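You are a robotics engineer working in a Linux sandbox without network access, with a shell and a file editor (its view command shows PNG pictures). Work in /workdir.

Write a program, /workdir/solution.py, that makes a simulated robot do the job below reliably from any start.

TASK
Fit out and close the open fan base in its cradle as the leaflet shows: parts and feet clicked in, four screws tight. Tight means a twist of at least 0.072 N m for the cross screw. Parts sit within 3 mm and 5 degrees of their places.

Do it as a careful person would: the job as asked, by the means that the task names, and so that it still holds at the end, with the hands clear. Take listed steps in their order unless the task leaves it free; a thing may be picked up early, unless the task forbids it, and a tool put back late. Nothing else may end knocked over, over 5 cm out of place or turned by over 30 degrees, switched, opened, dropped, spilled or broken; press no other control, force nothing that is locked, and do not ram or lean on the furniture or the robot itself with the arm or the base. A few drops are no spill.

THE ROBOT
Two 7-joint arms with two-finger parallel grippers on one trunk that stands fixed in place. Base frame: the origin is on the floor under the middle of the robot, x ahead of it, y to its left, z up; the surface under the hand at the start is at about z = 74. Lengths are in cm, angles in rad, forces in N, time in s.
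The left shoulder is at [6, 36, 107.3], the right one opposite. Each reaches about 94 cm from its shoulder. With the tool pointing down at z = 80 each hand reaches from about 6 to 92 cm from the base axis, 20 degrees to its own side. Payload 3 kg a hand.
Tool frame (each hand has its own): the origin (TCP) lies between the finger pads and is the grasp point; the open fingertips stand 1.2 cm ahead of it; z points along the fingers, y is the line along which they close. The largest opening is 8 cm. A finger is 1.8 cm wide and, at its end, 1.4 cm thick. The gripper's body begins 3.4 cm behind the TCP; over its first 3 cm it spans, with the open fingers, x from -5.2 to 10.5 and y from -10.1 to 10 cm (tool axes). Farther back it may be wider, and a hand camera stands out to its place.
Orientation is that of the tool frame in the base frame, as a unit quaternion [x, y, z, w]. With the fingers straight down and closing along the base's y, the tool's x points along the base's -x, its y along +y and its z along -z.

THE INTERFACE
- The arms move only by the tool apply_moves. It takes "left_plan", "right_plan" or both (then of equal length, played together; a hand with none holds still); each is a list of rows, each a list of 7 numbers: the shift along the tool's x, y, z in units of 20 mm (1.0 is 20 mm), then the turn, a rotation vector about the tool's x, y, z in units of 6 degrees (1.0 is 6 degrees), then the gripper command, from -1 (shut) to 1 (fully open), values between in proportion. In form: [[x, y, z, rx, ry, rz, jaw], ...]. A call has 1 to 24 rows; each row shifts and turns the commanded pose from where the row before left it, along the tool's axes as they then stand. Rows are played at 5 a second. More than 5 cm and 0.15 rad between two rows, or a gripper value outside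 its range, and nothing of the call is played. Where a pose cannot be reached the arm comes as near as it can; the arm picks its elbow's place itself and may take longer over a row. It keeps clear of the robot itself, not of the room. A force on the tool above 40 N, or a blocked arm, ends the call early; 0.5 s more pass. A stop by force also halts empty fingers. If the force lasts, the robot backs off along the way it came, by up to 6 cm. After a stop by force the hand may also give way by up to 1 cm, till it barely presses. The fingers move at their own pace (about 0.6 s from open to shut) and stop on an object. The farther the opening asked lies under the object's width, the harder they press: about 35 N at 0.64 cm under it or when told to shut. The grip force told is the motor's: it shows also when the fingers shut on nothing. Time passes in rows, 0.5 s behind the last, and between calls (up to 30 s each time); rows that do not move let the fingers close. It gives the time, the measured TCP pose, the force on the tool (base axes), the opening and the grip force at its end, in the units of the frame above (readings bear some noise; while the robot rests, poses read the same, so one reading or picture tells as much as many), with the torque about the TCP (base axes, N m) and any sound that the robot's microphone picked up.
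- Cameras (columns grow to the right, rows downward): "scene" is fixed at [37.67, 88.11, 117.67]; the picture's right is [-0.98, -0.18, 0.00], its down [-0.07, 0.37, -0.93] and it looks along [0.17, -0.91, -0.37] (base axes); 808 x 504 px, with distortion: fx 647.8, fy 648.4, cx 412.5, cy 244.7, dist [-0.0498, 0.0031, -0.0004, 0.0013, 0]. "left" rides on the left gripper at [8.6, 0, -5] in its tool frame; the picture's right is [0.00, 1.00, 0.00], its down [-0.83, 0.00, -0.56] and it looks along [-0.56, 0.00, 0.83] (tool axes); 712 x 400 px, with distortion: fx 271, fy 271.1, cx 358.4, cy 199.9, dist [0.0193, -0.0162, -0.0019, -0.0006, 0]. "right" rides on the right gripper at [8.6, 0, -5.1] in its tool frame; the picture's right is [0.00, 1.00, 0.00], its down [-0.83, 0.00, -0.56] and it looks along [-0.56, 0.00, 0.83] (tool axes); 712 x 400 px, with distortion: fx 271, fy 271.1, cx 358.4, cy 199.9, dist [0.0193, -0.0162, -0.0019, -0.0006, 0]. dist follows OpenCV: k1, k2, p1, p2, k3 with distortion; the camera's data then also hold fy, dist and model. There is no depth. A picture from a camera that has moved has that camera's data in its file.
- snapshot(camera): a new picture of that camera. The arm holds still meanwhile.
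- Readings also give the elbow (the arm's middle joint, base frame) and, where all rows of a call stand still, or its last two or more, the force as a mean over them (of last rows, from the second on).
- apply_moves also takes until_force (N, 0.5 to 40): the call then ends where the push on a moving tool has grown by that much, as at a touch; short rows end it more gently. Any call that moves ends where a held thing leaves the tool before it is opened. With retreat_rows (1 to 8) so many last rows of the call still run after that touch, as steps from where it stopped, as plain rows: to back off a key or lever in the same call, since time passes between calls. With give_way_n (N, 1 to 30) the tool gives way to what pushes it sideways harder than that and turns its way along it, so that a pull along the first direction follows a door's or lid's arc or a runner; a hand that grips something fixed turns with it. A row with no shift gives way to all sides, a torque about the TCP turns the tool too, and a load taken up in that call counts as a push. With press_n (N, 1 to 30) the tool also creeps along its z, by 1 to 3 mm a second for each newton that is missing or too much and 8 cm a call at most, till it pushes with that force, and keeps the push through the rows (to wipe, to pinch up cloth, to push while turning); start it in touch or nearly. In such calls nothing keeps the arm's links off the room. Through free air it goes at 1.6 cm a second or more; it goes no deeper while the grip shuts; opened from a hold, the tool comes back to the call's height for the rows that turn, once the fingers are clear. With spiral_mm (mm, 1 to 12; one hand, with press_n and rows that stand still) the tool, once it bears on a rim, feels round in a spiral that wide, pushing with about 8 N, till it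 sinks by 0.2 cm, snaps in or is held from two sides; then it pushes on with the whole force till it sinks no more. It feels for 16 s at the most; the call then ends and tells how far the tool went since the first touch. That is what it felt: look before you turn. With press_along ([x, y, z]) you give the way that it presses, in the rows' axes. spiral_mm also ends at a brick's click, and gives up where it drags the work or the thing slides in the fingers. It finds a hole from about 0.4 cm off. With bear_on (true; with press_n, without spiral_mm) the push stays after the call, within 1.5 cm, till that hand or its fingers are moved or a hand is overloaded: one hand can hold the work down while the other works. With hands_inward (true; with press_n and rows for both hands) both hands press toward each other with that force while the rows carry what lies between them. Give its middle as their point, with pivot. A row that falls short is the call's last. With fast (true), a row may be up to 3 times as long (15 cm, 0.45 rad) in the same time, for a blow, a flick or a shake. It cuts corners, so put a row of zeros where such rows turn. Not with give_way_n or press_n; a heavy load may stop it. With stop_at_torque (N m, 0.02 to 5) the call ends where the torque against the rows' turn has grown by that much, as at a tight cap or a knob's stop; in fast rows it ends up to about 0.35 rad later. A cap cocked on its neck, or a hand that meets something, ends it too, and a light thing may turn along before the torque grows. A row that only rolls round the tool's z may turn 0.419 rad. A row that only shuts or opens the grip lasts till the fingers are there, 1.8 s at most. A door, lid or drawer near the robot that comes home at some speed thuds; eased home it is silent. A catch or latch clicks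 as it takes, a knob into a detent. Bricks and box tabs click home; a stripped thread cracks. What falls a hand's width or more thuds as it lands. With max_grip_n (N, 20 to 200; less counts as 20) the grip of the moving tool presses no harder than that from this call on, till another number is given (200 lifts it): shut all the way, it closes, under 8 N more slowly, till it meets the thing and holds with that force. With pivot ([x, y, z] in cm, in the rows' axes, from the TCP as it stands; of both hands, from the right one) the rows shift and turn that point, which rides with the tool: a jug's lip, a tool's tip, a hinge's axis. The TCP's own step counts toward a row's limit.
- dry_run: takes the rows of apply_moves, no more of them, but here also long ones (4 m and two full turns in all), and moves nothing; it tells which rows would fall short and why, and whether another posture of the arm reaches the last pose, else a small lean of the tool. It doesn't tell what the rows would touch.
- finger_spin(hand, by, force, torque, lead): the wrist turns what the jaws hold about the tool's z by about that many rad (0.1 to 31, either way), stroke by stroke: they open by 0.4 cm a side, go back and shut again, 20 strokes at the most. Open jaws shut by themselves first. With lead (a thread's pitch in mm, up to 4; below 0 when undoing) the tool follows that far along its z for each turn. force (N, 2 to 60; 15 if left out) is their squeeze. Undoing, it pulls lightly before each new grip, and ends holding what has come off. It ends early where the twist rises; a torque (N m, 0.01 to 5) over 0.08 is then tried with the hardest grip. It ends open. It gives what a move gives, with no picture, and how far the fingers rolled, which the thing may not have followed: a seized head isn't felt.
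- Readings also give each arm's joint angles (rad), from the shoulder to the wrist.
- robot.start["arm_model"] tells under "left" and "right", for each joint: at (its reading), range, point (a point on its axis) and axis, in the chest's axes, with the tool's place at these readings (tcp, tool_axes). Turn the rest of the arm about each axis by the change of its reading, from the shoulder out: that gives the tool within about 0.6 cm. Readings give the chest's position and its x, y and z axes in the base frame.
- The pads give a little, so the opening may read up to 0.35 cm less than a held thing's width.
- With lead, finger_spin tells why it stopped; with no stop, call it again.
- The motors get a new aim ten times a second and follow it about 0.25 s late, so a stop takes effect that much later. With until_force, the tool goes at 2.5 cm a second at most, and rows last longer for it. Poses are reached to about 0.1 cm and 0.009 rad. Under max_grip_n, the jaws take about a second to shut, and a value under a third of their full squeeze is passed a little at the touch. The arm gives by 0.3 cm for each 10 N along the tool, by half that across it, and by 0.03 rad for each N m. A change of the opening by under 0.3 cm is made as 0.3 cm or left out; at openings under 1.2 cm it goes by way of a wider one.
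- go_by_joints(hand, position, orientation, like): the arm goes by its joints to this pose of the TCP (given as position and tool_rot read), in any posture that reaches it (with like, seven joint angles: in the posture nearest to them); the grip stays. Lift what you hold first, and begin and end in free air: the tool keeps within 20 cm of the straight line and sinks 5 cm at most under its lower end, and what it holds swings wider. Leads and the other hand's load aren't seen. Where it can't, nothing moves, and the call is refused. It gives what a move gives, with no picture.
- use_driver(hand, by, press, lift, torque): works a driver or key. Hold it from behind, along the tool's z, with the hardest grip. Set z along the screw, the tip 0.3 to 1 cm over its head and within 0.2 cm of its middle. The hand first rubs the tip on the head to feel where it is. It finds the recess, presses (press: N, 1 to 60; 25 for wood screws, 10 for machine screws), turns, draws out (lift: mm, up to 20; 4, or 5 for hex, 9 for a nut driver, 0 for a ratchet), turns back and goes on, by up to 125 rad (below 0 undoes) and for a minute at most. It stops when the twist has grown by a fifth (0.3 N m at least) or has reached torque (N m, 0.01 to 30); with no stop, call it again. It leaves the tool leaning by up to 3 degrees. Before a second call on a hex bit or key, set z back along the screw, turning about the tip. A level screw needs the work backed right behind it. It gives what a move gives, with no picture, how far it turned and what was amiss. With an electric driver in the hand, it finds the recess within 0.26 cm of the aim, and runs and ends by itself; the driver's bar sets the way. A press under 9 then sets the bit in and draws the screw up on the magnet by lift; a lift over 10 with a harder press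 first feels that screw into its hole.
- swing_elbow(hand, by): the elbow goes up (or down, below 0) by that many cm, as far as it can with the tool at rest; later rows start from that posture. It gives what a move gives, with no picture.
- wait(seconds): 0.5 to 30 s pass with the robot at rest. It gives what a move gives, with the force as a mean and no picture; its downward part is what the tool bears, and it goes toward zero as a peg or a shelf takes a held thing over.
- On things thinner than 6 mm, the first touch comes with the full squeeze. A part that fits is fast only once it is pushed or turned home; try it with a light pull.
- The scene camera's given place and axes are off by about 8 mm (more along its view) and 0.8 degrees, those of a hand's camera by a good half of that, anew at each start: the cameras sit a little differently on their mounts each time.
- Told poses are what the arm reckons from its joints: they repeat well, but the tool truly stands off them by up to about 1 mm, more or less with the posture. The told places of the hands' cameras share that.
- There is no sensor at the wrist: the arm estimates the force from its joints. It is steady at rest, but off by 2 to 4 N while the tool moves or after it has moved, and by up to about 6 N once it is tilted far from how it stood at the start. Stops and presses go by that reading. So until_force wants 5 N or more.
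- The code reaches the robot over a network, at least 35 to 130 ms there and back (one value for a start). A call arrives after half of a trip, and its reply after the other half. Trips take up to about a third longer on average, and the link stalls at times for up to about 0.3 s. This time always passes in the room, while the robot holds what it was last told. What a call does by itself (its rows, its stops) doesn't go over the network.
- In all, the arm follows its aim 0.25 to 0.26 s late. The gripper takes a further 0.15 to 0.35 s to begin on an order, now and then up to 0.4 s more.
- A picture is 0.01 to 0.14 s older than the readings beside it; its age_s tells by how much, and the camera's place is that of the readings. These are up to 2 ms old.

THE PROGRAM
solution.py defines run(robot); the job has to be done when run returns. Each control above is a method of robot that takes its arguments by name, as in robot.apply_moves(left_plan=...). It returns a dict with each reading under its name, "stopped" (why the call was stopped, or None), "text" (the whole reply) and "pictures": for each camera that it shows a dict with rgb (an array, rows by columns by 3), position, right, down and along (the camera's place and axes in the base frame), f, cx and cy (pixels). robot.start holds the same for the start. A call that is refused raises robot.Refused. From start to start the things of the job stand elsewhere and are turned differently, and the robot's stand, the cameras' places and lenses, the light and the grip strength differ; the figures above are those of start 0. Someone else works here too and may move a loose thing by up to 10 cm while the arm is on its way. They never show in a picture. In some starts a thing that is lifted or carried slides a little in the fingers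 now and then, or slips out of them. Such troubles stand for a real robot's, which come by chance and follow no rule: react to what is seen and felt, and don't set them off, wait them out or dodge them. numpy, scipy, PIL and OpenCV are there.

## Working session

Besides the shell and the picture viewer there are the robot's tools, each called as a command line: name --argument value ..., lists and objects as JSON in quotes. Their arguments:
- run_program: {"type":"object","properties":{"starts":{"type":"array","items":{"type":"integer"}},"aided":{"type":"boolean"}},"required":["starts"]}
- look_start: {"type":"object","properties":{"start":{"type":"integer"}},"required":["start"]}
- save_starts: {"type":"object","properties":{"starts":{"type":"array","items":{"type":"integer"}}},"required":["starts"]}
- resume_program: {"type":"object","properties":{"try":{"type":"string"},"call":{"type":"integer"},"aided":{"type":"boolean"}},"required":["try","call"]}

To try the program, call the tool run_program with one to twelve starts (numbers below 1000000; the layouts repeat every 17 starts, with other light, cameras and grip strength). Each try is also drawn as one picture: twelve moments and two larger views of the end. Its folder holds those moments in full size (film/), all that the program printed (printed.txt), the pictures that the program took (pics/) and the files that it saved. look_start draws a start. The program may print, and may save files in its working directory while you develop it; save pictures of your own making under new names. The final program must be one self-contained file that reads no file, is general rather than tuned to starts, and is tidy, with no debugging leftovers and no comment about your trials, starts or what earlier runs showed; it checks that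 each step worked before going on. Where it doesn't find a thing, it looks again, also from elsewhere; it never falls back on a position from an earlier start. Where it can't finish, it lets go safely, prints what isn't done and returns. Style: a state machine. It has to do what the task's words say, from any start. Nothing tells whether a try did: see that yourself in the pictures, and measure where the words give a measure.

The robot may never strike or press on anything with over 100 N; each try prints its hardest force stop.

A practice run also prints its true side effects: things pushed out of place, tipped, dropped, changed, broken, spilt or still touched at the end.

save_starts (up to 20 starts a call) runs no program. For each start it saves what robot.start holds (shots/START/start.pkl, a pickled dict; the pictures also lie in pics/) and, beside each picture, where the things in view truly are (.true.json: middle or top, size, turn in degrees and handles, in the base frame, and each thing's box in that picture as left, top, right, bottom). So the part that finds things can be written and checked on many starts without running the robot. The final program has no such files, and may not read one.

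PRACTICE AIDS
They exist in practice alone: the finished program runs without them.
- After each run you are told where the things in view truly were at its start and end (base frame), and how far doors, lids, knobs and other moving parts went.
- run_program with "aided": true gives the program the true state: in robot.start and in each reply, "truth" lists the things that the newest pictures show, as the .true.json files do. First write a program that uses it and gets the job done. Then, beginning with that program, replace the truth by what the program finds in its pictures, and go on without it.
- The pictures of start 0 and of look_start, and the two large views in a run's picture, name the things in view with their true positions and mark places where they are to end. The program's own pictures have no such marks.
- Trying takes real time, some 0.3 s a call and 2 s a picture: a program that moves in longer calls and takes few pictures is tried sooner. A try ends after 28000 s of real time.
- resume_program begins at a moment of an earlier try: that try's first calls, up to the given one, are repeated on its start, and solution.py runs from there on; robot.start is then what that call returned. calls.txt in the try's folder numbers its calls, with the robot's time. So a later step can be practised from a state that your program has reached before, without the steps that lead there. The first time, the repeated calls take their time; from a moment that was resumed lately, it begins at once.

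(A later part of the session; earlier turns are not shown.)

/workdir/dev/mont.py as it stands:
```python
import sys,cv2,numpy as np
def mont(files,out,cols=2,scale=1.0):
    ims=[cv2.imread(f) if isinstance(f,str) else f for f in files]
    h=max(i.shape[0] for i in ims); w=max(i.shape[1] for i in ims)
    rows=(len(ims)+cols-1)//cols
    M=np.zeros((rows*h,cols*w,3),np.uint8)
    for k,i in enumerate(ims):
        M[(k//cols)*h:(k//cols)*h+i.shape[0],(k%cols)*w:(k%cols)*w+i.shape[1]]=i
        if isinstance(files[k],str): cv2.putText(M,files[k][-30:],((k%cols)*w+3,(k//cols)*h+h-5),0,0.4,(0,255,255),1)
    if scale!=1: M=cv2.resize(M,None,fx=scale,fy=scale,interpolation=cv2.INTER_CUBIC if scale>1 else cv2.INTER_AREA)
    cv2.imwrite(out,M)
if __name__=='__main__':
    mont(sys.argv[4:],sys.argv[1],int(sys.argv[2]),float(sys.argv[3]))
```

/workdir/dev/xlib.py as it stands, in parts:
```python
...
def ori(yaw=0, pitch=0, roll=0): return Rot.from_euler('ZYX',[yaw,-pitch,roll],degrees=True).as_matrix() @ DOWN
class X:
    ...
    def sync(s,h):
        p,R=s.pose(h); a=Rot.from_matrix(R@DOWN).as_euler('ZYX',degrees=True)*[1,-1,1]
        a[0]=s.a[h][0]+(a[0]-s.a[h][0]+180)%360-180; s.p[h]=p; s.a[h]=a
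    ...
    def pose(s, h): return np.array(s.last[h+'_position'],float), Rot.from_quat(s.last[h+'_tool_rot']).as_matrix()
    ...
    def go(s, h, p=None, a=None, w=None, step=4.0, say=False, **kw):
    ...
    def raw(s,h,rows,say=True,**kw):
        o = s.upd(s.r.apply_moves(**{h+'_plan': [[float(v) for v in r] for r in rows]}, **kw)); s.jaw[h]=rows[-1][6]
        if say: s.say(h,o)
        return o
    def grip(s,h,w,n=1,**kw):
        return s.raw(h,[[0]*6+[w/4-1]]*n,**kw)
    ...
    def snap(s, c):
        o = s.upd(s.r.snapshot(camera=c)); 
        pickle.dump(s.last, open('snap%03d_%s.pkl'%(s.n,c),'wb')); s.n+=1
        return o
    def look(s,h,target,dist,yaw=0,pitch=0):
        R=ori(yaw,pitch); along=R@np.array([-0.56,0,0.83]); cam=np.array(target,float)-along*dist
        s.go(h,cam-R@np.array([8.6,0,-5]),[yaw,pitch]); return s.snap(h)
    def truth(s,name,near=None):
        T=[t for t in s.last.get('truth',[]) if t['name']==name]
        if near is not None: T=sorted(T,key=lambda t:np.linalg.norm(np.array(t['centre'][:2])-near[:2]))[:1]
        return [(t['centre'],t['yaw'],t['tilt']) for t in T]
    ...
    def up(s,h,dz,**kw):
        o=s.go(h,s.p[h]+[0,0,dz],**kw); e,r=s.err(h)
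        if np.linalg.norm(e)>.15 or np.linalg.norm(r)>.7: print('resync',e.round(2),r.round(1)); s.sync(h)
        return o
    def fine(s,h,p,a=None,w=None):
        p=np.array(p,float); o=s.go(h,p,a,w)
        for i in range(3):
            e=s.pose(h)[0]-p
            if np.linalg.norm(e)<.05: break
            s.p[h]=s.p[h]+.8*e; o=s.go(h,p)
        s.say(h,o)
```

```bash
cd /workdir && cat dev/geo.py && cat dev/v.py && cat dev/ba1.py && ls start0/pics shots/0 shots/0/pics
```

```text
import numpy as np, cv2, json, glob
from scipy.spatial.transform import Rotation as Rot
from scipy.optimize import least_squares
class View:
    def __init__(s, pic, corr=None):
        s.rgb=pic['rgb']; s.p0=np.array(pic['position'],float)
        R=np.column_stack([pic['right'],pic['down'],pic['along']]); u,_,v=np.linalg.svd(R); s.R0=u@v
        s.K=np.array([[pic['f'],0,pic['cx']],[0,pic.get('fy',pic['f']),pic['cy']],[0,0,1.]]); s.dist=np.array(pic.get('dist',[0]*5),float)
        s.set(np.zeros(6) if corr is None else corr)
    def set(s,c):
        s.p=s.p0+s.R0@c[:3]; s.R=s.R0@Rot.from_rotvec(c[3:6]).as_matrix(); return s
    def proj(s,P):
        c=(np.asarray(P,float)-s.p)@s.R; z=np.maximum(c[...,2],1e-3); x=c[...,0]/z; y=c[...,1]/z
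        k1,k2,p1,p2,k3=s.dist; r2=np.minimum(x*x+y*y,2.8); g=1+r2*(k1+r2*(k2+r2*k3))
        return np.stack([s.K[0,0]*(x*g+2*p1*x*y+p2*(r2+2*x*x))+s.K[0,2], s.K[1,1]*(y*g+p1*(r2+2*y*y)+2*p2*x*y)+s.K[1,2]],-1)
    def ray(s,uv):
        uv=np.asarray(uv,float); n=cv2.undistortPointsIter(uv.reshape(-1,1,2),s.K,s.dist,None,None,(3,30,1e-9)).reshape(-1,2)
        d=np.c_[n,np.ones(len(n))]@s.R.T; d/=np.linalg.norm(d,axis=1)[:,None]; return d.reshape(uv.shape[:-1]+(3,))
    def hit(s,uv,z):
        d=s.ray(uv); return s.p+d*((z-s.p[2])/d[...,2])[...,None]
    def top(s,c,hx,hy,res):
        # rows: -x, cols: -y
        xs=c[0]-np.arange(-round(hx/res),round(hx/res)+1)*res; ys=c[1]-np.arange(-round(hy/res),round(hy/res)+1)*res
        P=np.stack(np.broadcast_arrays(xs[:,None],ys[None,:],c[2]),-1); uv=s.proj(P).astype(np.float32)
        return cv2.remap(s.rgb,uv[...,0],uv[...,1],cv2.INTER_CUBIC),P
def load(f,corr=None):
    d=json.load(open(f[:-4]+'.json')); d['rgb']=cv2.imread(f)[...,::-1].copy(); v=View(d,corr); v.name=f; return v
def tri(obs):
    A=np.zeros((3,3));b=np.zeros(3)
    for v,uv in obs:
        d=v.ray(uv); M=np.eye(3)-np.outer(d,d); A+=M; b+=M@v.p
    return np.linalg.solve(A,b)
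def grid(img,P,step=1.0):
    img=img.copy(); xs=P[:,0,0]; ys=P[0,:,1]
    for x in np.arange(np.ceil(xs.min()/step)*step,xs.max(),step):
        r=int(np.argmin(abs(xs-x))); img[r,::4]=(0,255,255); cv2.putText(img,'%g'%x,(0,r),0,0.35,(255,255,0),1)
    for y in np.arange(np.ceil(ys.min()/step)*step,ys.max(),step):
        r=int(np.argmin(abs(ys-y))); img[::4,r]=(0,255,255); cv2.putText(img,'%g'%y,(r,10),0,0.35,(255,255,0),1)
    return img
def save(f,img): cv2.imwrite(f,np.ascontiguousarray(img[...,::-1]))
# v.py out cols scale [r] files[:x0,y0,x1,y1]
import sys,cv2,numpy as np
from mont import mont
a=sys.argv[1:]; out,cols,scale=a[0],int(a[1]),float(a[2]); a=a[3:]
rot=a[0]=='r'
if rot:a=a[1:]
ims=[]
for f in a:
    f,_,b=f.partition(':'); i=cv2.imread(f)
    if b: x0,y0,x1,y1=map(int,b.split(',')); i=i[y0:y1,x0:x1]
    if rot:i=i[::-1,::-1]
    ims.append(np.ascontiguousarray(i))
mont(ims,out,cols,scale)
from geo import *
import pickle
fs=sorted(glob.glob('../runs/003_start0/pics/*_left.png'))[:23]+['../runs/002_start0/pics/%03d_left.png'%i for i in (16,18,22,25,28,31)]
V=[load(f) for f in fs]
v=load('../runs/002_start0/pics/016_left.png')
def px(a,b): return [619-a/2,349-(b-600)/2]
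F=[]
for a,b in [(220,825),(221,970),(788,836),(788,953)]: F.append(['boss',v.hit(px(a,b),79.6)])
for a,b in [(221,732),(223,1062),(812,728),(812,1059)]: F.append(['dot',v.hit(px(a,b),75.25)])
for a,b in [(986,735),(986,833),(986,930),(986,1027)]: F.append(['hole',v.hit(px(a,b),76)])
v=load('../runs/002_start0/pics/022_left.png')
for a,b in [(220,153),(214,214),(465,150),(474,198),(241,182),(414,134),(425,220)]: F.append(['hole',v.hit([711-a,399-b],74.1)])
def tmpl(kind,res):
    R={'boss':.62,'dot':.62,'hole':.5}[kind]; n=int(R/res); r=np.hypot(*np.mgrid[-n:n+1,-n:n+1])*res
    e=lambda a:np.clip((a-r)/0.08+.5,0,1)
    return {'boss':e(.5)-1.3*e(.22),'dot':e(.35),'hole':-e(.22)}[kind].astype(np.float32)
def meas(v,kind,P,rad):
    res=.025; T=tmpl(kind,res); n=T.shape[0]//2
    uv=v.proj(P)
    if not(15<uv[0]<697 and 15<uv[1]<385): return None
    im,G=v.top(P,rad+n*res,rad+n*res,res); g=im.astype(np.float32)[...,2 if kind=='dot' else 0]
    m=cv2.matchTemplate(g,T,cv2.TM_CCOEFF_NORMED); i,j=np.unravel_index(m.argmax(),m.shape)
    if m[i,j]<.75 or i in(0,len(m)-1) or j in (0,len(m)-1): return None
    f=lambda a,b,c:(a-c)/(2*(a-2*b+c))
    return v.proj(G[i+n,j+n]-res*np.array([f(*m[i-1:i+2,j]),f(*m[i,j-1:j+2]),0]))
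c=np.zeros(6); X=np.array([f[1] for f in F])
for rad in (1.3,.6,.3):
    O=[(k,i,meas(v,F[i][0],X[i],rad)) for k,v in enumerate(V) for i in range(len(F))]; O=[o for o in O if o[2] is not None]
    def res(x):
        for v in V: v.set(x[:6])
        Y=x[6:].reshape(-1,3); U=[v.proj(Y) for v in V]
        return np.concatenate([U[k][i]-uv for k,i,uv in O])
    r=least_squares(res,np.r_[c,X.ravel()],loss='soft_l1',f_scale=.5,x_scale='jac'); c=r.x[:6]; X=r.x[6:].reshape(-1,3); e=res(r.x).reshape(-1,2)
    print(len(O),np.sqrt((e**2).mean()),np.median(abs(e)),c.round(4))
for f,x in zip(F,X): print(f[0],x.round(3))
for k in range(len(V)):
    m=[j for j,o in enumerate(O) if o[0]==k]
    if m: print(k,len(m),e[m].mean(0).round(2),e[m].std(0).round(2),end=' | ')
pickle.dump((c,X),open('ba1.pkl','wb'))
shots/0:
pics
start.pkl

shots/0/pics:
000_left.json
000_left.png
000_left.true.json
000_right.json
000_right.png
000_right.true.json
000_scene.json
000_scene.png
000_scene.true.json

start0/pics:
000_left.json
000_left.png
000_right.json
000_right.png
000_scene.json
000_scene.png
```

View /workdir/start0/pics/000_scene.png

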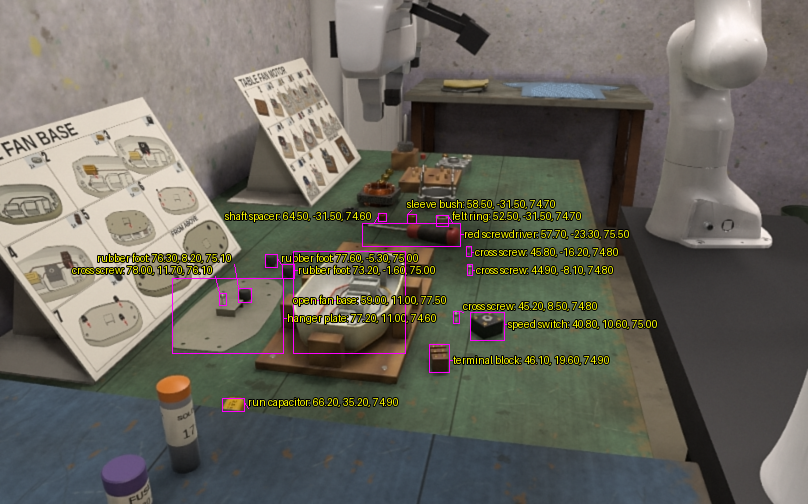

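```bash
cd /workdir && ls runs/014_start0 runs/014_start0/* | head -80; cat runs/014_start0/printed.txt | cut -c1-400; cat dev/e4.py; cat shots/0/pics/000_scene.true.json | head -60
```

```text
runs/014_start0/calls.txt
runs/014_start0/film.png
runs/014_start0/printed.txt
runs/014_start0/snap000_left.pkl
runs/014_start0/snap001_left.pkl
runs/014_start0/snap002_left.pkl
runs/014_start0/snap003_left.pkl
runs/014_start0/snap004_left.pkl
runs/014_start0/snap005_left.pkl
runs/014_start0/snap006_left.pkl
runs/014_start0/snap007_left.pkl
runs/014_start0/snap008_left.pkl
runs/014_start0/snap009_left.pkl
runs/014_start0/solution.py

runs/014_start0:
calls.txt
film
film.png
pics
printed.txt
snap000_left.pkl
snap001_left.pkl
snap002_left.pkl
snap003_left.pkl
snap004_left.pkl
snap005_left.pkl
snap006_left.pkl
snap007_left.pkl
snap008_left.pkl
snap009_left.pkl
solution.py

runs/014_start0/film:
00_476s.png
01_502s.png
02_502s.png
03_528s.png
04_557s.png
05_628s.png
06_628s.png
07_697s.png
08_768s.png
09_808s.png
10_808s.png
11_829s.png

runs/014_start0/pics:
317_left.json
317_left.png
318_left.json
318_left.png
322_left.json
322_left.png
325_left.json
325_left.png
328_left.json
328_left.png
333_left.json
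333_left.png
336_left.json
336_left.png
339_left.json
339_left.png
345_left.json
345_left.png
348_left.json
348_left.png
([58.4, 15.0, 93.6], 178.0, 88) [ 58.99  14.91 102.06]
([58.4, 15.0, 93.6], 178.0, 88) [ 0.41657213 -0.10395307 18.5       ]
t 559.7 [62.11, 21.1, 99.78] e [0.03, 0.01, -0.02] [-0.0, -0.3, 0.1] F [-0.3, 0.0, 0.4] w 3.11 g 30.4 
t 627.8 [62.27, 21.34, 98.36] e [0.19, 0.25, -1.44] [0.7, -0.3, 61.2] F [-0.9, 0.3, 0.9] w 3.11 g 29.9 ['turned: 8.796', 'stopped: the bit has found no recess']
[0.22, -0.01, 0.14]
[([61.8, 20.9, 79.8], 2.0, 0)] [([61.4, 20.5, 90.0], -141.0, 83)]
([61.1, 21.7, 93.1], 162.0, 83) [8.91729754e-01 4.44560392e-04 1.85000000e+01]
t 634.8 [57.39, 1.34, 99.8] e [-0.02, -0.03, 0.0] [0.0, 0.1, 0.1] F [-1.2, 0.5, -1.3] w 3.11 g 30.0 
t 697.5 [55.8, 1.68, 98.42] e [-1.61, 0.31, -1.38] [-4.3, -2.8, -71.1] F [-1.1, 1.0, 1.4] w 3.11 g 30.0 ['turned: 0.0', 'stopped: the bit has found no recess']
[-0.12, -0.02, -0.08]
[([56.8, 1.5, 79.9], -137.0, 0)] [([55.7, 2.2, 90.0], 101.0, 88)]
([54.6, 2.0, 93.2], 163.0, 83) [ 0.89207384 -0.03478572 18.5       ]
t 704.8 [61.67, 1.23, 99.8] e [0.05, 0.03, 0.0] [0.0, 0.2, 0.1] F [-0.8, -0.1, -1.2] w 3.11 g 30.0 
t 767.7 [59.94, 1.94, 98.44] e [-1.68, 0.74, -1.36] [-5.6, -3.3, -90.6] F [-1.1, 0.1, 1.0] w 3.11 g 30.9 ['turned: 0.0', 'stopped: the bit has found no recess']
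[-0.01, -0.27, 0.08]
[([60.9, 1.4, 79.9], -108.0, 0)] [([60.1, 2.5, 90.0], 66.0, 88)]
0 t 783.7 [41.82, -27.99, 75.19] e [-0.18, 0.01, 0.0] [-0.1, 0.1, 0.0] F [-1.8, 0.6, 1.4] w 0.0 g 27.1 ['TOUCH']
-10 t 790.2 [41.87, -27.94, 75.36] e [-0.13, 0.06, 0.0] [0.3, -0.0, -0.1] F [0.1, 1.4, 0.4] w 0.0 g 27.0 ['TOUCH']
-20 t 796.1 [41.93, -27.98, 75.44] e [-0.07, 0.02, 0.0] [0.2, 0.5, -0.3] F [0.2, -0.8, -0.8] w 0.0 g 26.9 ['TOUCH']
-30 t 802.1 [41.88, -27.88, 75.5] e [-0.12, 0.12, 0.0] [0.2, 0.3, -0.1] F [-0.5, 1.3, -0.1] w 0.0 g 27.2 ['TOUCH']
resync [-0.13  0.08 -0.07] [ 0.2  0.3 -0.1]
-40 t 808.2 [42.05, -28.0, 75.5] e [0.05, 0.0, 0.0] [0.1, -0.2, 0.2] F [0.4, -0.1, -0.6] w 0.0 g 27.3 ['TOUCH']
-50 t 814.5 [42.04, -27.94, 75.48] e [0.04, 0.06, 0.0] [-0.1, -0.0, -0.3] F [0.1, 1.6, -0.3] w 0.0 g 27.2 ['TOUCH']
10 t 822.4 [42.05, -28.09, 75.37] e [0.05, -0.09, 0.0] [0.1, 0.0, -0.1] F [-1.2, -0.7, 1.1] w 0.0 g 27.4 ['TOUCH']
20 t 828.5 [42.07, -28.04, 75.44] e [0.07, -0.04, 0.0] [-0.1, 0.0, -0.1] F [-1.0, -0.3, -0.3] w 0.0 g 27.0 ['TOUCH']
def run(robot):
    x=X(robot); L='left'; R='right'
    a=[-15,0,0]
    x.go(L,[59,15,102],a); x.snap(L); t=x.truth('red screwdriver')[0]; print(t,x.pose(L)[0])
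    for S in ([61.6,21.0],[57.1,1.6],[61.1,1.5]):
        x.snap(L); t=x.truth('red screwdriver')[0]; p,Rt=x.pose(L)
        S=np.array(x.truth('cross screw',np.array(S))[0][0])+[-.05,0,.8]
        tip=Rt.T@(np.array(t[0])-p); tip=np.array([tip[0]*.7,tip[1]*2,18.5]); print(t,tip)
        x.go(L,S+[0,0,3]-ori(*a)@tip,a)
        x.fine(L,S+[0,0,.6]-ori(*a)@tip,a); x.snap(L)
        for k in range(5):
            o=x.upd(robot.use_driver(hand=L,by=100,press=10,lift=4,torque=.12)); x.say(L,o); print(o['left_moment'])
            x.snap(L); print(x.truth('cross screw',S),x.truth('red screwdriver'))
            if 'grown' in o['text'] or 'recess' in o['text']: break
        x.sync(L); x.up(L,3); x.go(L,None,a)
    x.go(L,[45,35,105],a)
    x.go(R,[42,-28,82],0,0)
    for pt in (0,-10,-20,-30,-40,-50,10,20):
        x.go(R,[42,-28,77],[90,pt]); print(pt,end=' ')
        x.go(R,[42,-28,74.8],step=.1,until_force=5); x.up(R,2)
{"time_s": 0.0, "things": [{"name": "hanger plate", "centre": [77.2, 11.0, 74.6], "size": [22.4, 12.1, 1.3], "yaw": -88.0, "tilt": 0, "foot_top_z": [74.0, 75.3], "box": [172, 278, 283, 353]}, {"name": "run capacitor", "centre": [66.2, 35.2, 74.9], "size": [4.5, 2.0, 1.8], "yaw": 99.0, "tilt": 0, "foot_top_z": [74.0, 75.8], "box": [222, 398, 244, 411]}, {"name": "speed switch", "centre": [40.8, 10.6, 75.0], "size": [3.4, 3.0, 2.1], "yaw": -137.0, "tilt": 0, "foot_top_z": [74.0, 76.1], "box": [470, 312, 504, 340]}, {"name": "terminal block", "centre": [46.1, 19.6, 74.9], "size": [2.0, 3.6, 1.9], "yaw": 15.0, "tilt": 0, "foot_top_z": [74.0, 75.9], "box": [429, 344, 449, 372]}, {"name": "cross screw", "centre": [45.8, -16.2, 74.8], "size": [0.9, 0.9, 1.6], "yaw": -137.0, "tilt": 0, "foot_top_z": [74.0, 75.6], "box": [466, 246, 471, 256]}, {"name": "cross screw",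 "centre": [78.0, 11.7, 76.1], "size": [0.9, 0.9, 1.6], "yaw": -107.0, "tilt": 0, "foot_top_z": [75.3, 76.9], "box": [219, 293, 226, 305]}, {"name": "cross screw", "centre": [44.9, -8.1, 74.8], "size": [0.9, 0.9, 1.6], "yaw": 162.0, "tilt": 0, "foot_top_z": [74.0, 75.6], "box": [467, 264, 472, 275]}, {"name": "cross screw", "centre": [45.2, 8.5, 74.8], "size": [0.9, 0.9, 1.6], "yaw": -24.0, "tilt": 0, "foot_top_z": [74.0, 75.6], "box": [453, 311, 459, 323]}, {"name": "rubber foot", "centre": [76.3, 8.2, 75.1], "size": [1.8, 1.8, 1.9], "yaw": 172.0, "tilt": 0, "foot_top_z": [74.1, 76.0], "box": [238, 288, 251, 302]}, {"name": "rubber foot", "centre": [77.6, -5.3, 75.0], "size": [1.8, 1.8, 1.9], "yaw": 141.0, "tilt": 0, "foot_top_z": [74.0, 75.9], "box": [265, 254, 277, 267]}, {"name": "rubber foot", "centre": [73.2, -1.6, 75.0], "size": [1.8, 1.8, 1.9], "yaw": 88.0, "tilt": 0, "foot_top_z": [74.0, 75.9], "box": [282, 264, 294, 278]}, {"name": "red screwdriver", "centre": [57.7, -23.3, 75.5], "size": [20.4, 3.4, 3.1], "yaw": -18.0, "tilt": 0, "foot_top_z": [74.0, 77.1], "handles": [[52.4, -21.5, 75.5]], "box": [362, 223, 460, 246]}, {"name": "open fan base", "centre": [59.0, 11.0, 77.5], "size": [23.3, 12.9, 4.7], "yaw": -90.0, "tilt": 0, "foot_top_z": [75.2, 79.9], "box": [293, 251, 405, 353]}, {"name": "sleeve bush", "centre": [58.5, -31.5, 74.7], "size": [1.6, 1.6, 1.4], "yaw": -90.0, "tilt": 0, "foot_top_z": [74.0, 75.4], "box": [407, 214, 416, 223]}, {"name": "felt ring", "centre": [52.5, -31.5, 74.7], "size": [2.4, 2.4, 1.4], "yaw": -90.0, "tilt": 0, "foot_top_z": [74.0, 75.3], "box": [436, 215, 448, 226]}, {"name": "shaft spacer", "centre": [64.5, -31.5, 74.6], "size": [1.4, 1.4, 1.2], "yaw": -90.0, "tilt": 0, "foot_top_z": [74.0, 75.2], "box": [378, 213, 386, 221]}]}
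```

```bash
cd /workdir/dev && python v.py /tmp/a.png 2 1.2 r ../runs/014_start0/pics/{317,318,322,325,328,333}_left.png && cat ../runs/014_start0/calls.txt | sed -n 1,30p | cut -c1-200
```

```text
1 1.8 s apply_moves
2 4.9 s apply_moves
3 6.0 s apply_moves
4 6.8 s apply_moves
5 7.5 s apply_moves
6 8.3 s apply_moves
7 9.6 s apply_moves
8 10.8 s apply_moves
9 16.1 s apply_moves
10 17.1 s apply_moves
11 17.8 s apply_moves
12 18.6 s apply_moves
13 19.3 s apply_moves
14 19.4 s snapshot
15 21.6 s apply_moves
16 23.2 s apply_moves
17 24.9 s apply_moves
18 26.5 s apply_moves
19 27.6 s apply_moves
20 27.7 s snapshot
21 29.6 s apply_moves
22 30.7 s apply_moves
23 32.4 s apply_moves
24 33.5 s apply_moves
25 35.3 s apply_moves
26 36.2 s apply_moves
27 37.0 s apply_moves
28 37.7 s apply_moves
29 38.5 s apply_moves
30 38.5 s snapshot
```

View /tmp/a.png

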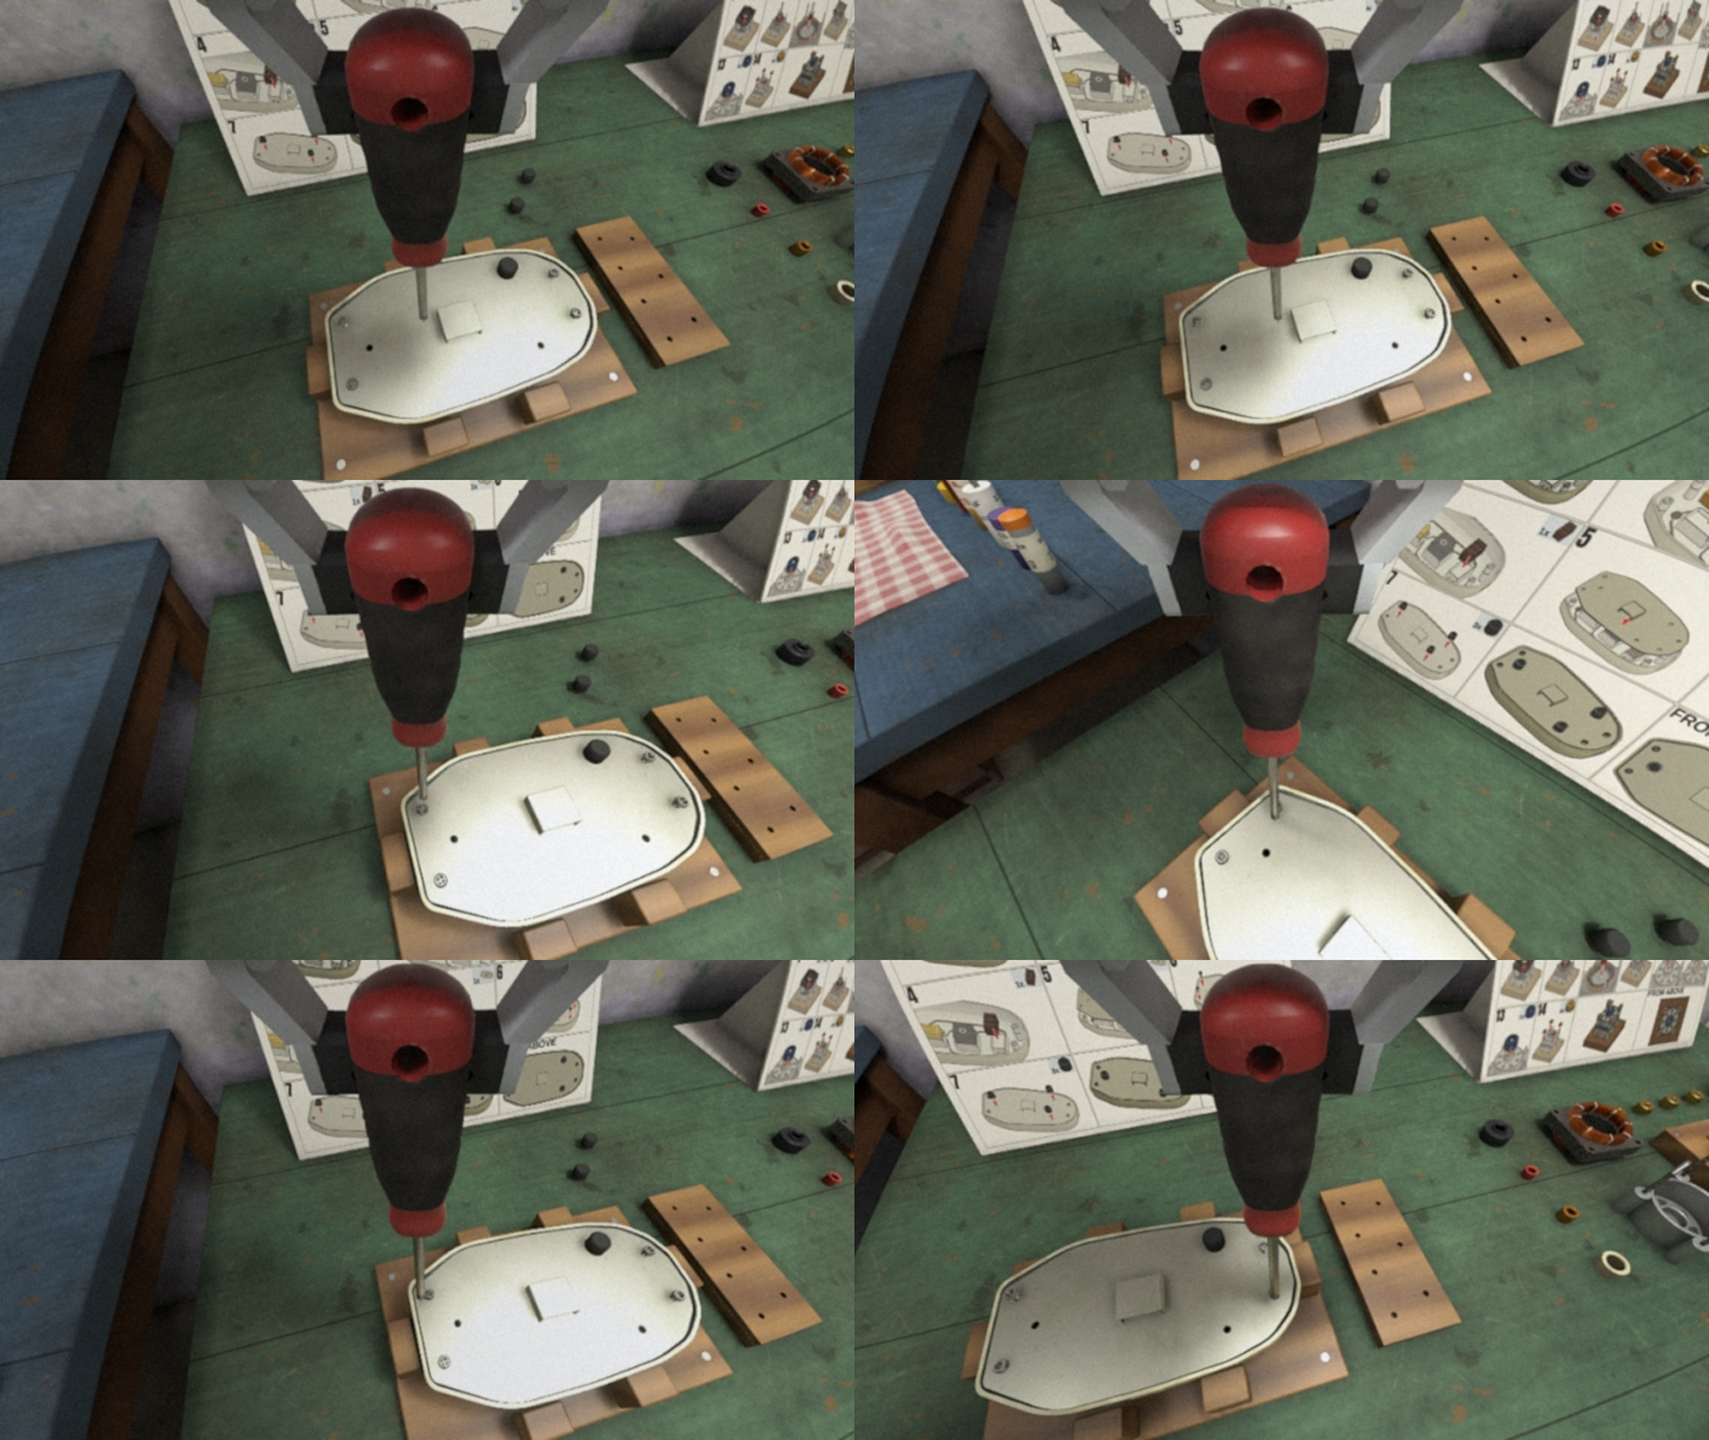

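```bash
cd /workdir && cat runs/010_start0/solution.py | sed -n '/^def run/,$p'; cat runs/011_start0/solution.py | sed -n '/^def run/,$p'; cut -c1-220 runs/011_start0/printed.txt; cat runs/009_start0/solution.py | sed -n '/^def run/,$p'; tail -3 runs/013_start0/printed.txt | cut -c1-300
```

```text
def run(robot):
    x=X(robot); L='left'
    H=np.array([58.96+.5,11-22.92,75.8])
    x.go(L,H+[0,0,21],[-42,48],say=True)
    x.snap(L); print(x.truth('red screwdriver'))
    z=ori(-42,48)[:,2]
    x.fine(L,H+[0,0,19]-.3*z)
    x.look('right',H+[0,0,10],25,48,45)
    x.go(L,H+[0,0,17]-.3*z,step=.2,until_force=5,say=True)
    x.snap('right');x.snap(L); print(x.truth('red screwdriver'))
    x.go('right',[35,-55,110],0)
    G=x.p[L]+.3*z
    for pt in (36,24,12,0):
        x.go(L,G-.3*ori(-42,pt)[:,2],[-42,pt],say=True); x.snap(L); print(x.truth('red screwdriver'))
    x.up(L,3,say=True); x.snap(L); print(x.truth('red screwdriver'))
    x.look('right',H+[0,0,10],25,48,45)
    x.go('right',[35,-55,110],0)
def run(robot):
    x=X(robot); L='left'
    for k in range(6):
        R=x.pose(L)[1]; dn=(R.T@[0,0,-1]).tolist()
        if k==0: x.raw(L,[[0]*6+[-1]]*3,press_n=10,press_along=dn)
        x.raw(L,[[0,0,0,0,2/6,0,-1]]*4,press_n=10,press_along=dn,pivot=[0,0,.3]); x.sync(L)
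        x.snap(L); print(x.a[L].round(1),x.truth('red screwdriver'))
    x.up(L,3,say=True); x.go(L,None,[-42,0,0]); x.snap(L); print(x.truth('red screwdriver'))
    x.look('right',x.p[L]-[0,0,9],25,48,45)
    x.go('right',[35,-55,110],0)
t 405.5 [59.31, -11.76, 94.37] e [0.0, -0.04, -0.01] [-0.1, -0.2, -0.0] F [-1.4, 2.3, 8.7] w 3.25 g 35.1 
t 406.9 [59.53, -11.68, 94.41] e [0.22, 0.04, 0.03] [5.2, 5.0, 0.5] F [-1.1, 1.2, 8.9] w 3.23 g 35.2 
[-42.2  40.8   0.5] [([59.5, -11.9, 86.1], -160.0, 90)]
t 408.5 [59.5, -11.73, 94.36] e [-0.03, -0.05, -0.05] [5.6, 5.6, -0.1] F [-0.6, 0.3, 9.9] w 3.21 g 33.9 
[-42.6  33.    0.9] [([59.5, -11.8, 86.1], -149.0, 90)]
t 409.9 [59.56, -11.75, 94.34] e [0.06, -0.02, -0.02] [5.4, 6.1, -0.0] F [-0.7, 1.3, 9.5] w 3.19 g 33.3 
[-42.5  24.9   0.8] [([59.5, -11.8, 86.1], -137.0, 90)]
t 411.3 [59.59, -11.74, 94.26] e [0.03, 0.01, -0.08] [5.1, 5.9, 0.5] F [0.0, 1.3, 9.9] w 3.15 g 31.2 
[-41.9  17.    0.5] [([59.5, -11.8, 86.1], -127.0, 90)]
t 412.7 [59.6, -11.85, 94.2] e [0.01, -0.11, -0.06] [5.1, 5.9, -0.0] F [0.4, 0.2, 8.3] w 3.15 g 31.5 
[-41.9   9.2   0.3] [([59.4, -11.8, 86.1], -110.0, 90)]
t 414.1 [59.56, -11.94, 94.11] e [-0.04, -0.09, -0.09] [5.4, 6.0, 0.0] F [-0.5, 0.0, 8.2] w 3.15 g 31.5 
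[-41.8   1.1   0.3] [([59.4, -11.8, 86.1], -70.0, 90)]
t 415.1 [59.44, -11.87, 96.4] e [-0.12, 0.07, -0.71] [0.6, 0.7, 0.0] F [-0.8, 1.8, -1.3] w 3.15 g 31.5 
resync [-0.12  0.07 -0.71] [0.6 0.7 0. ]
[([59.1, -11.7, 88.4], 168.0, 89)]
def run(robot):
    x=X(robot); L='left'
    if x.a[L][0]<-200: x.a[L][0]+=360
    x.up(L,8); x.go(L,[55,5,92],0,5.5); x.sync(L)
    x.go('right',[35,-55,110],0)
    th=-19; d=np.array([np.cos(np.radians(th)),np.sin(np.radians(th)),0]); G=np.array([57.66,-23.3,75.55])-7.9*d
    a=[th-180,-42,0]; z=ori(*a)[:,2]; G=G-0.3*z
    x.go(L,G+[0,0,10],[th-180,0]); x.go(L,None,a)
    x.go(L,G+[0,0,2],say=True)
    x.go(L,G,step=.3,until_force=6,say=True)
    x.grip(L,0); x.up(L,6); x.snap(L); print(x.truth('red screwdriver'))
    H=np.array([58.96+.5,11-22.92,75.8])
    x.up(L,16)
    x.go(L,H+[0,0,21],[th-180,48],say=True)
    x.snap(L); print(x.truth('red screwdriver')); x.snap('scene')
t 552.6 [62.73, 5.5, 81.46] e [0.31, 0.03, 0.02] [0.0, -0.7, 0.3] F [-1.7, -0.1, -0.6] w 3.49 g 0.1 
resync [ 0.01 -0.1  -1.57] [-0.1 -0.2  0.3]
[([62.7, 5.5, 80.3], 171.0, 0)]
```

```bash
cd /workdir && cat > dev/e5.py <<'EOF'
def run(robot):
    x=X(robot); L='left'; R='right'
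    def st(tag):
        x.snap(L); t=x.truth('red screwdriver')[0]; p,Rt=x.pose(L); print(tag,t,(Rt.T@(np.array(t[0])-p)).round(2),x.last['left_width']); return t
    st('a')
    th=-19; d=np.array([np.cos(np.radians(th)),np.sin(np.radians(th)),0]); G=np.array([57.66,-23.3,75.55])-7.9*d
    x.go(R,[35,-55,110],0)
    x.go(L,np.r_[x.p[L][:2],104],[-42,0])
    x.go(L,G+[0,0,26],[th-180,0]); a=[th-180,-42,0]; z=ori(*a)[:,2]; G=G-.3*z
    x.go(L,G+[0,0,14],a); st('b')
    x.go(L,G+[0,0,6],step=.6,say=True); st('c')
    x.go(L,G+[0,0,.7],step=.6,say=True); st('d')
    x.go(L,G+[0,0,-.5],step=.2,until_force=6); x.grip(L,5.5); x.up(L,6); t=st('e')
    th=t[1]; d=np.array([np.cos(np.radians(th)),np.sin(np.radians(th)),0]); G=np.array([*t[0][:2],75.55])-7.5*d
    a=[th-180,-42,0]; z=ori(*a)[:,2]; G=G-.3*z
    x.go(L,G+[0,0,2],a); x.go(L,G,step=.3,until_force=6,say=True)
    x.grip(L,0,max_grip_n=200); st('f'); x.up(L,6); st('g')
    H=np.array([58.96+2.5,11-22.92,75.8])
    x.up(L,16); z=ori(-42,48)[:,2]
    x.go(L,H+[0,0,21],[th-180,0]); x.go(L,None,[-42,0]);x.go(L,None,[-42,48]); x.fine(L,H+[0,0,19]-.3*z); st('h')
    x.look(R,H+[0,0,10],25,48,45)
    x.go(L,H+[0,0,17]-.3*z,step=.2,until_force=5,say=True)
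    for k in range(6):
        Rt=x.pose(L)[1]; dn=(Rt.T@[0,0,-1]).tolist()
        if k==0: x.raw(L,[[0]*6+[-1]]*3,press_n=8,press_along=dn)
        x.raw(L,[[0,0,0,0,2/6,0,-1]]*4,press_n=8,press_along=dn,pivot=[0,0,.3]); x.sync(L); st(k); x.snap(R)
    x.up(L,3,say=True); x.go(L,None,[-42,0,0]); st('z'); x.snap(R)
    x.look(R,x.p[L]-[0,0,17],13,48,45)
    x.go(R,[35,-55,110],0)
EOF
cat dev/xlib.py dev/e5.py > solution.py
```

```text
(no output)
```

resume_program --try "013_start0" --call 269 --aided true

```text
start 0: the program ran to its end; ended at 616 s after 58 calls; force stops 0; side effects: fb driver is still touched; picture: runs/015_start0/film.png
truly, at the start (base frame, cm): hanger plate middle [77.2, 11.0, 74.6], turned -88.0 degrees; run capacitor middle [66.2, 35.2, 74.9], turned 99.0 degrees; speed switch middle [40.8, 10.6, 75.0], turned -137.0 degrees; terminal block middle [46.1, 19.6, 74.9], turned 15.0 degrees; cross screw middle [45.8, -16.2, 74.8], turned -137.0 degrees; cross screw middle [78.0, 11.7, 76.1], turned -107.0 degrees; cross screw middle [44.9, -8.1, 74.8], turned 162.0 degrees; cross screw middle [45.2, 8.5, 74.8], turned -24.0 degrees; rubber foot middle [76.3, 8.2, 75.1], turned 172.0 degrees; rubber foot middle [77.6, -5.3, 75.0], turned 141.0 degrees; rubber foot middle [73.2, -1.6, 75.0], turned 88.0 degrees; red screwdriver middle [57.7, -23.3, 75.5], turned -18.0 degrees; open fan base middle [59.0, 11.0, 77.5], turned -90.0 degrees; sleeve bush middle [58.5, -31.5, 74.7], turned -90.0 degrees; felt ring middle [52.5, -31.5, 74.7], turned -90.0 degrees; shaft spacer middle [64.5, -31.5, 74.6], turned -90.0 degrees
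truly, at the end (base frame, cm): hanger plate middle [59.1, 11.0, 80.3], turned -90.0 degrees; cross screw middle [57.1, 1.6, 79.9], turned -136.0 degrees; cross screw middle [61.1, 1.6, 79.9], turned -107.0 degrees; cross screw middle [61.7, 21.1, 79.9], turned 162.0 degrees; cross screw middle [56.7, 21.1, 79.4], turned -79.0 degrees; rubber foot middle [62.7, 5.5, 80.3], turned 169.0 degrees; rubber foot middle [77.6, -5.3, 75.0], turned 141.0 degrees; rubber foot middle [73.2, -1.6, 75.0], turned 88.0 degrees; red screwdriver middle [61.0, -11.6, 88.6], turned 139.0 degrees; sleeve bush middle [58.5, -31.5, 74.7], turned -90.0 degrees; shaft spacer middle [64.5, -31.5, 74.6], turned -90.0 degrees; open fan base middle [59.1, 11.0, 77.5], turned -90.0 degrees; black bush cover middle [71.0, -31.5, 75.0], turned 90.0 degrees; felt ring middle [52.5, -31.5, 74.7], turned -90.0 degrees; wound stator middle [67.5, -42.0, 75.9], turned -95.0 degrees; studded end shield middle [55.0, -42.0, 78.1], turned -84.0 degrees
67.9 [49.95, -20.73, 82.04] e [-0.05, -0.07, 0.27] [-0.1, -0.2, 0.1] F [-0.7, -0.7, 0.9] w 3.11 g 30.5 
c ([57.5, -23.4, 78.8], -20.0, 23) [3.76 0.08 7.78] 3.11
t 570.3 [50.01, -20.76, 76.79] e [0.01, -0.1, 0.32] [-0.2, -0.3, 0.1] F [-1.7, 0.5, 1.7] w 3.13 g 30.6 
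d ([58.2, -23.7, 75.8], -20.0, 11) [5.77 0.12 6.59] 3.13
t 572.3 [49.87, -20.79, 76.08] e [-0.13, -0.13, 0.0] [-0.1, -0.2, 0.1] F [-2.1, 0.3, 0.4] w 3.13 g 30.7 ['TOUCH']
t 573.4 [49.99, -20.75, 76.07] e [-0.01, -0.09, -0.01] [-0.1, -0.2, 0.1] F [-0.8, -0.5, -0.1] w 5.52 g 0.1 
e ([58.2, -23.5, 75.5], -22.0, 0) [ 2.04 -0.05 10.68] 5.52
t 577.4 [51.08, -20.73, 75.76] e [0.02, -0.11, -0.01] [0.1, -0.0, 0.3] F [-2.5, 1.1, 1.7] w 5.52 g 0.1 
t 579.1 [51.04, -20.66, 75.77] e [-0.02, -0.04, -0.0] [0.1, -0.1, -0.2] F [-0.8, -0.9, 0.9] w 3.3 g 35.4 
f ([58.3, -23.5, 75.6], -21.0, 1) [ 5.68 -0.11  5.34] 3.3
g ([58.2, -23.4, 81.6], -21.0, 1) [ 5.58 -0.09  5.27] 3.3
t 592.6 [61.28, -11.75, 94.97] e [-0.01, 0.02, -0.03] [-0.0, 0.2, -0.3] F [-0.1, -0.8, -0.2] w 3.3 g 34.1 
h ([61.4, -12.0, 87.2], -131.0, 90) [ 5.59 -0.09  5.4 ] 3.3
t 598.2 [61.25, -11.72, 93.8] e [-0.04, 0.05, 0.0] [-0.0, 0.1, -0.3] F [-1.5, 0.6, 0.8] w 3.3 g 35.0 ['TOUCH']
t 599.4 [61.25, -11.7, 93.8] e [-0.04, 0.07, 0.0] [-0.0, 0.1, -0.3] F [-2.5, 1.0, 7.3] w 3.3 g 34.7 
t 600.8 [61.48, -11.76, 93.84] e [0.19, 0.01, 0.04] [5.1, 5.1, 0.0] F [-1.5, 2.1, 8.1] w 3.3 g 34.6 
0 ([61.4, -12.0, 86.1], -144.0, 90) [ 4.98 -0.29  5.92] 3.3
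t 602.2 [61.49, -11.68, 93.81] e [0.01, 0.08, -0.03] [5.5, 6.1, 0.3] F [-0.7, 1.0, 7.3] w 3.28 g 33.2 
1 ([61.4, -11.9, 86.1], -133.0, 90) [ 4.09 -0.28  6.53] 3.28
t 603.7 [61.49, -11.76, 93.83] e [0.0, -0.08, 0.02] [5.3, 5.5, -0.0] F [0.6, 0.3, 8.4] w 3.23 g 32.9 
2 ([61.4, -11.9, 86.1], -133.0, 90) [ 3.25 -0.26  7.01] 3.23
t 605.1 [61.53, -11.79, 93.79] e [0.04, -0.03, -0.04] [5.2, 6.5, 0.1] F [0.6, -0.7, 8.1] w 3.17 g 31.5 
3 ([61.3, -11.8, 86.1], -129.0, 90) [ 2.38 -0.2   7.31] 3.17
t 606.6 [61.53, -11.98, 93.73] e [0.0, -0.19, -0.06] [4.7, 5.8, -0.3] F [0.1, -1.5, 6.9] w 3.15 g 29.8 
4 ([61.3, -11.9, 86.1], -148.0, 90) [ 1.45 -0.08  7.49] 3.15
t 608.0 [61.57, -11.96, 93.7] e [0.04, 0.02, -0.03] [5.4, 6.3, 0.4] F [-0.4, -2.3, 8.0] w 3.15 g 29.6 
5 ([61.2, -11.7, 86.1], 150.0, 89) [ 0.58 -0.01  7.59] 3.15
t 609.0 [61.42, -11.85, 96.15] e [-0.15, 0.11, -0.55] [0.9, 0.5, -0.0] F [-1.5, -1.1, -1.2] w 3.15 g 30.0 
resync [-0.15  0.11 -0.55] [ 0.9  0.5 -0. ]
z ([61.0, -11.5, 88.6], 139.0, 88) [ 0.56 -0.    7.51] 3.15
```

```bash
cd /workdir/dev; ls ../runs/015_start0/pics/*.png | xargs -n1 basename | tr '\n' ' '; F=($(ls ../runs/015_start0/pics/*_right.png)); G=($(ls ../runs/015_start0/pics/*_left.png)); python v.py /tmp/a.png 3 2.2 r ${F[0]}:230,0,480,400 ${F[7]}:230,0,480,400 ${F[8]}:230,0,480,400; python v.py /tmp/b.png 4 1.8 r ${G[7]}:240,0,480,400 ${G[9]}:240,0,480,400 ${G[11]}:240,0,480,400 ${G[14]}:240,0,480,400
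```

```text
316_left.png 321_left.png 323_left.png 325_left.png 329_left.png 333_left.png 335_left.png 345_left.png 347_right.png 351_left.png 352_right.png 354_left.png 355_right.png 357_left.png 358_right.png 360_left.png 361_right.png 363_left.png 364_right.png 366_left.png 367_right.png 370_left.png 371_right.png 373_right.png 
```

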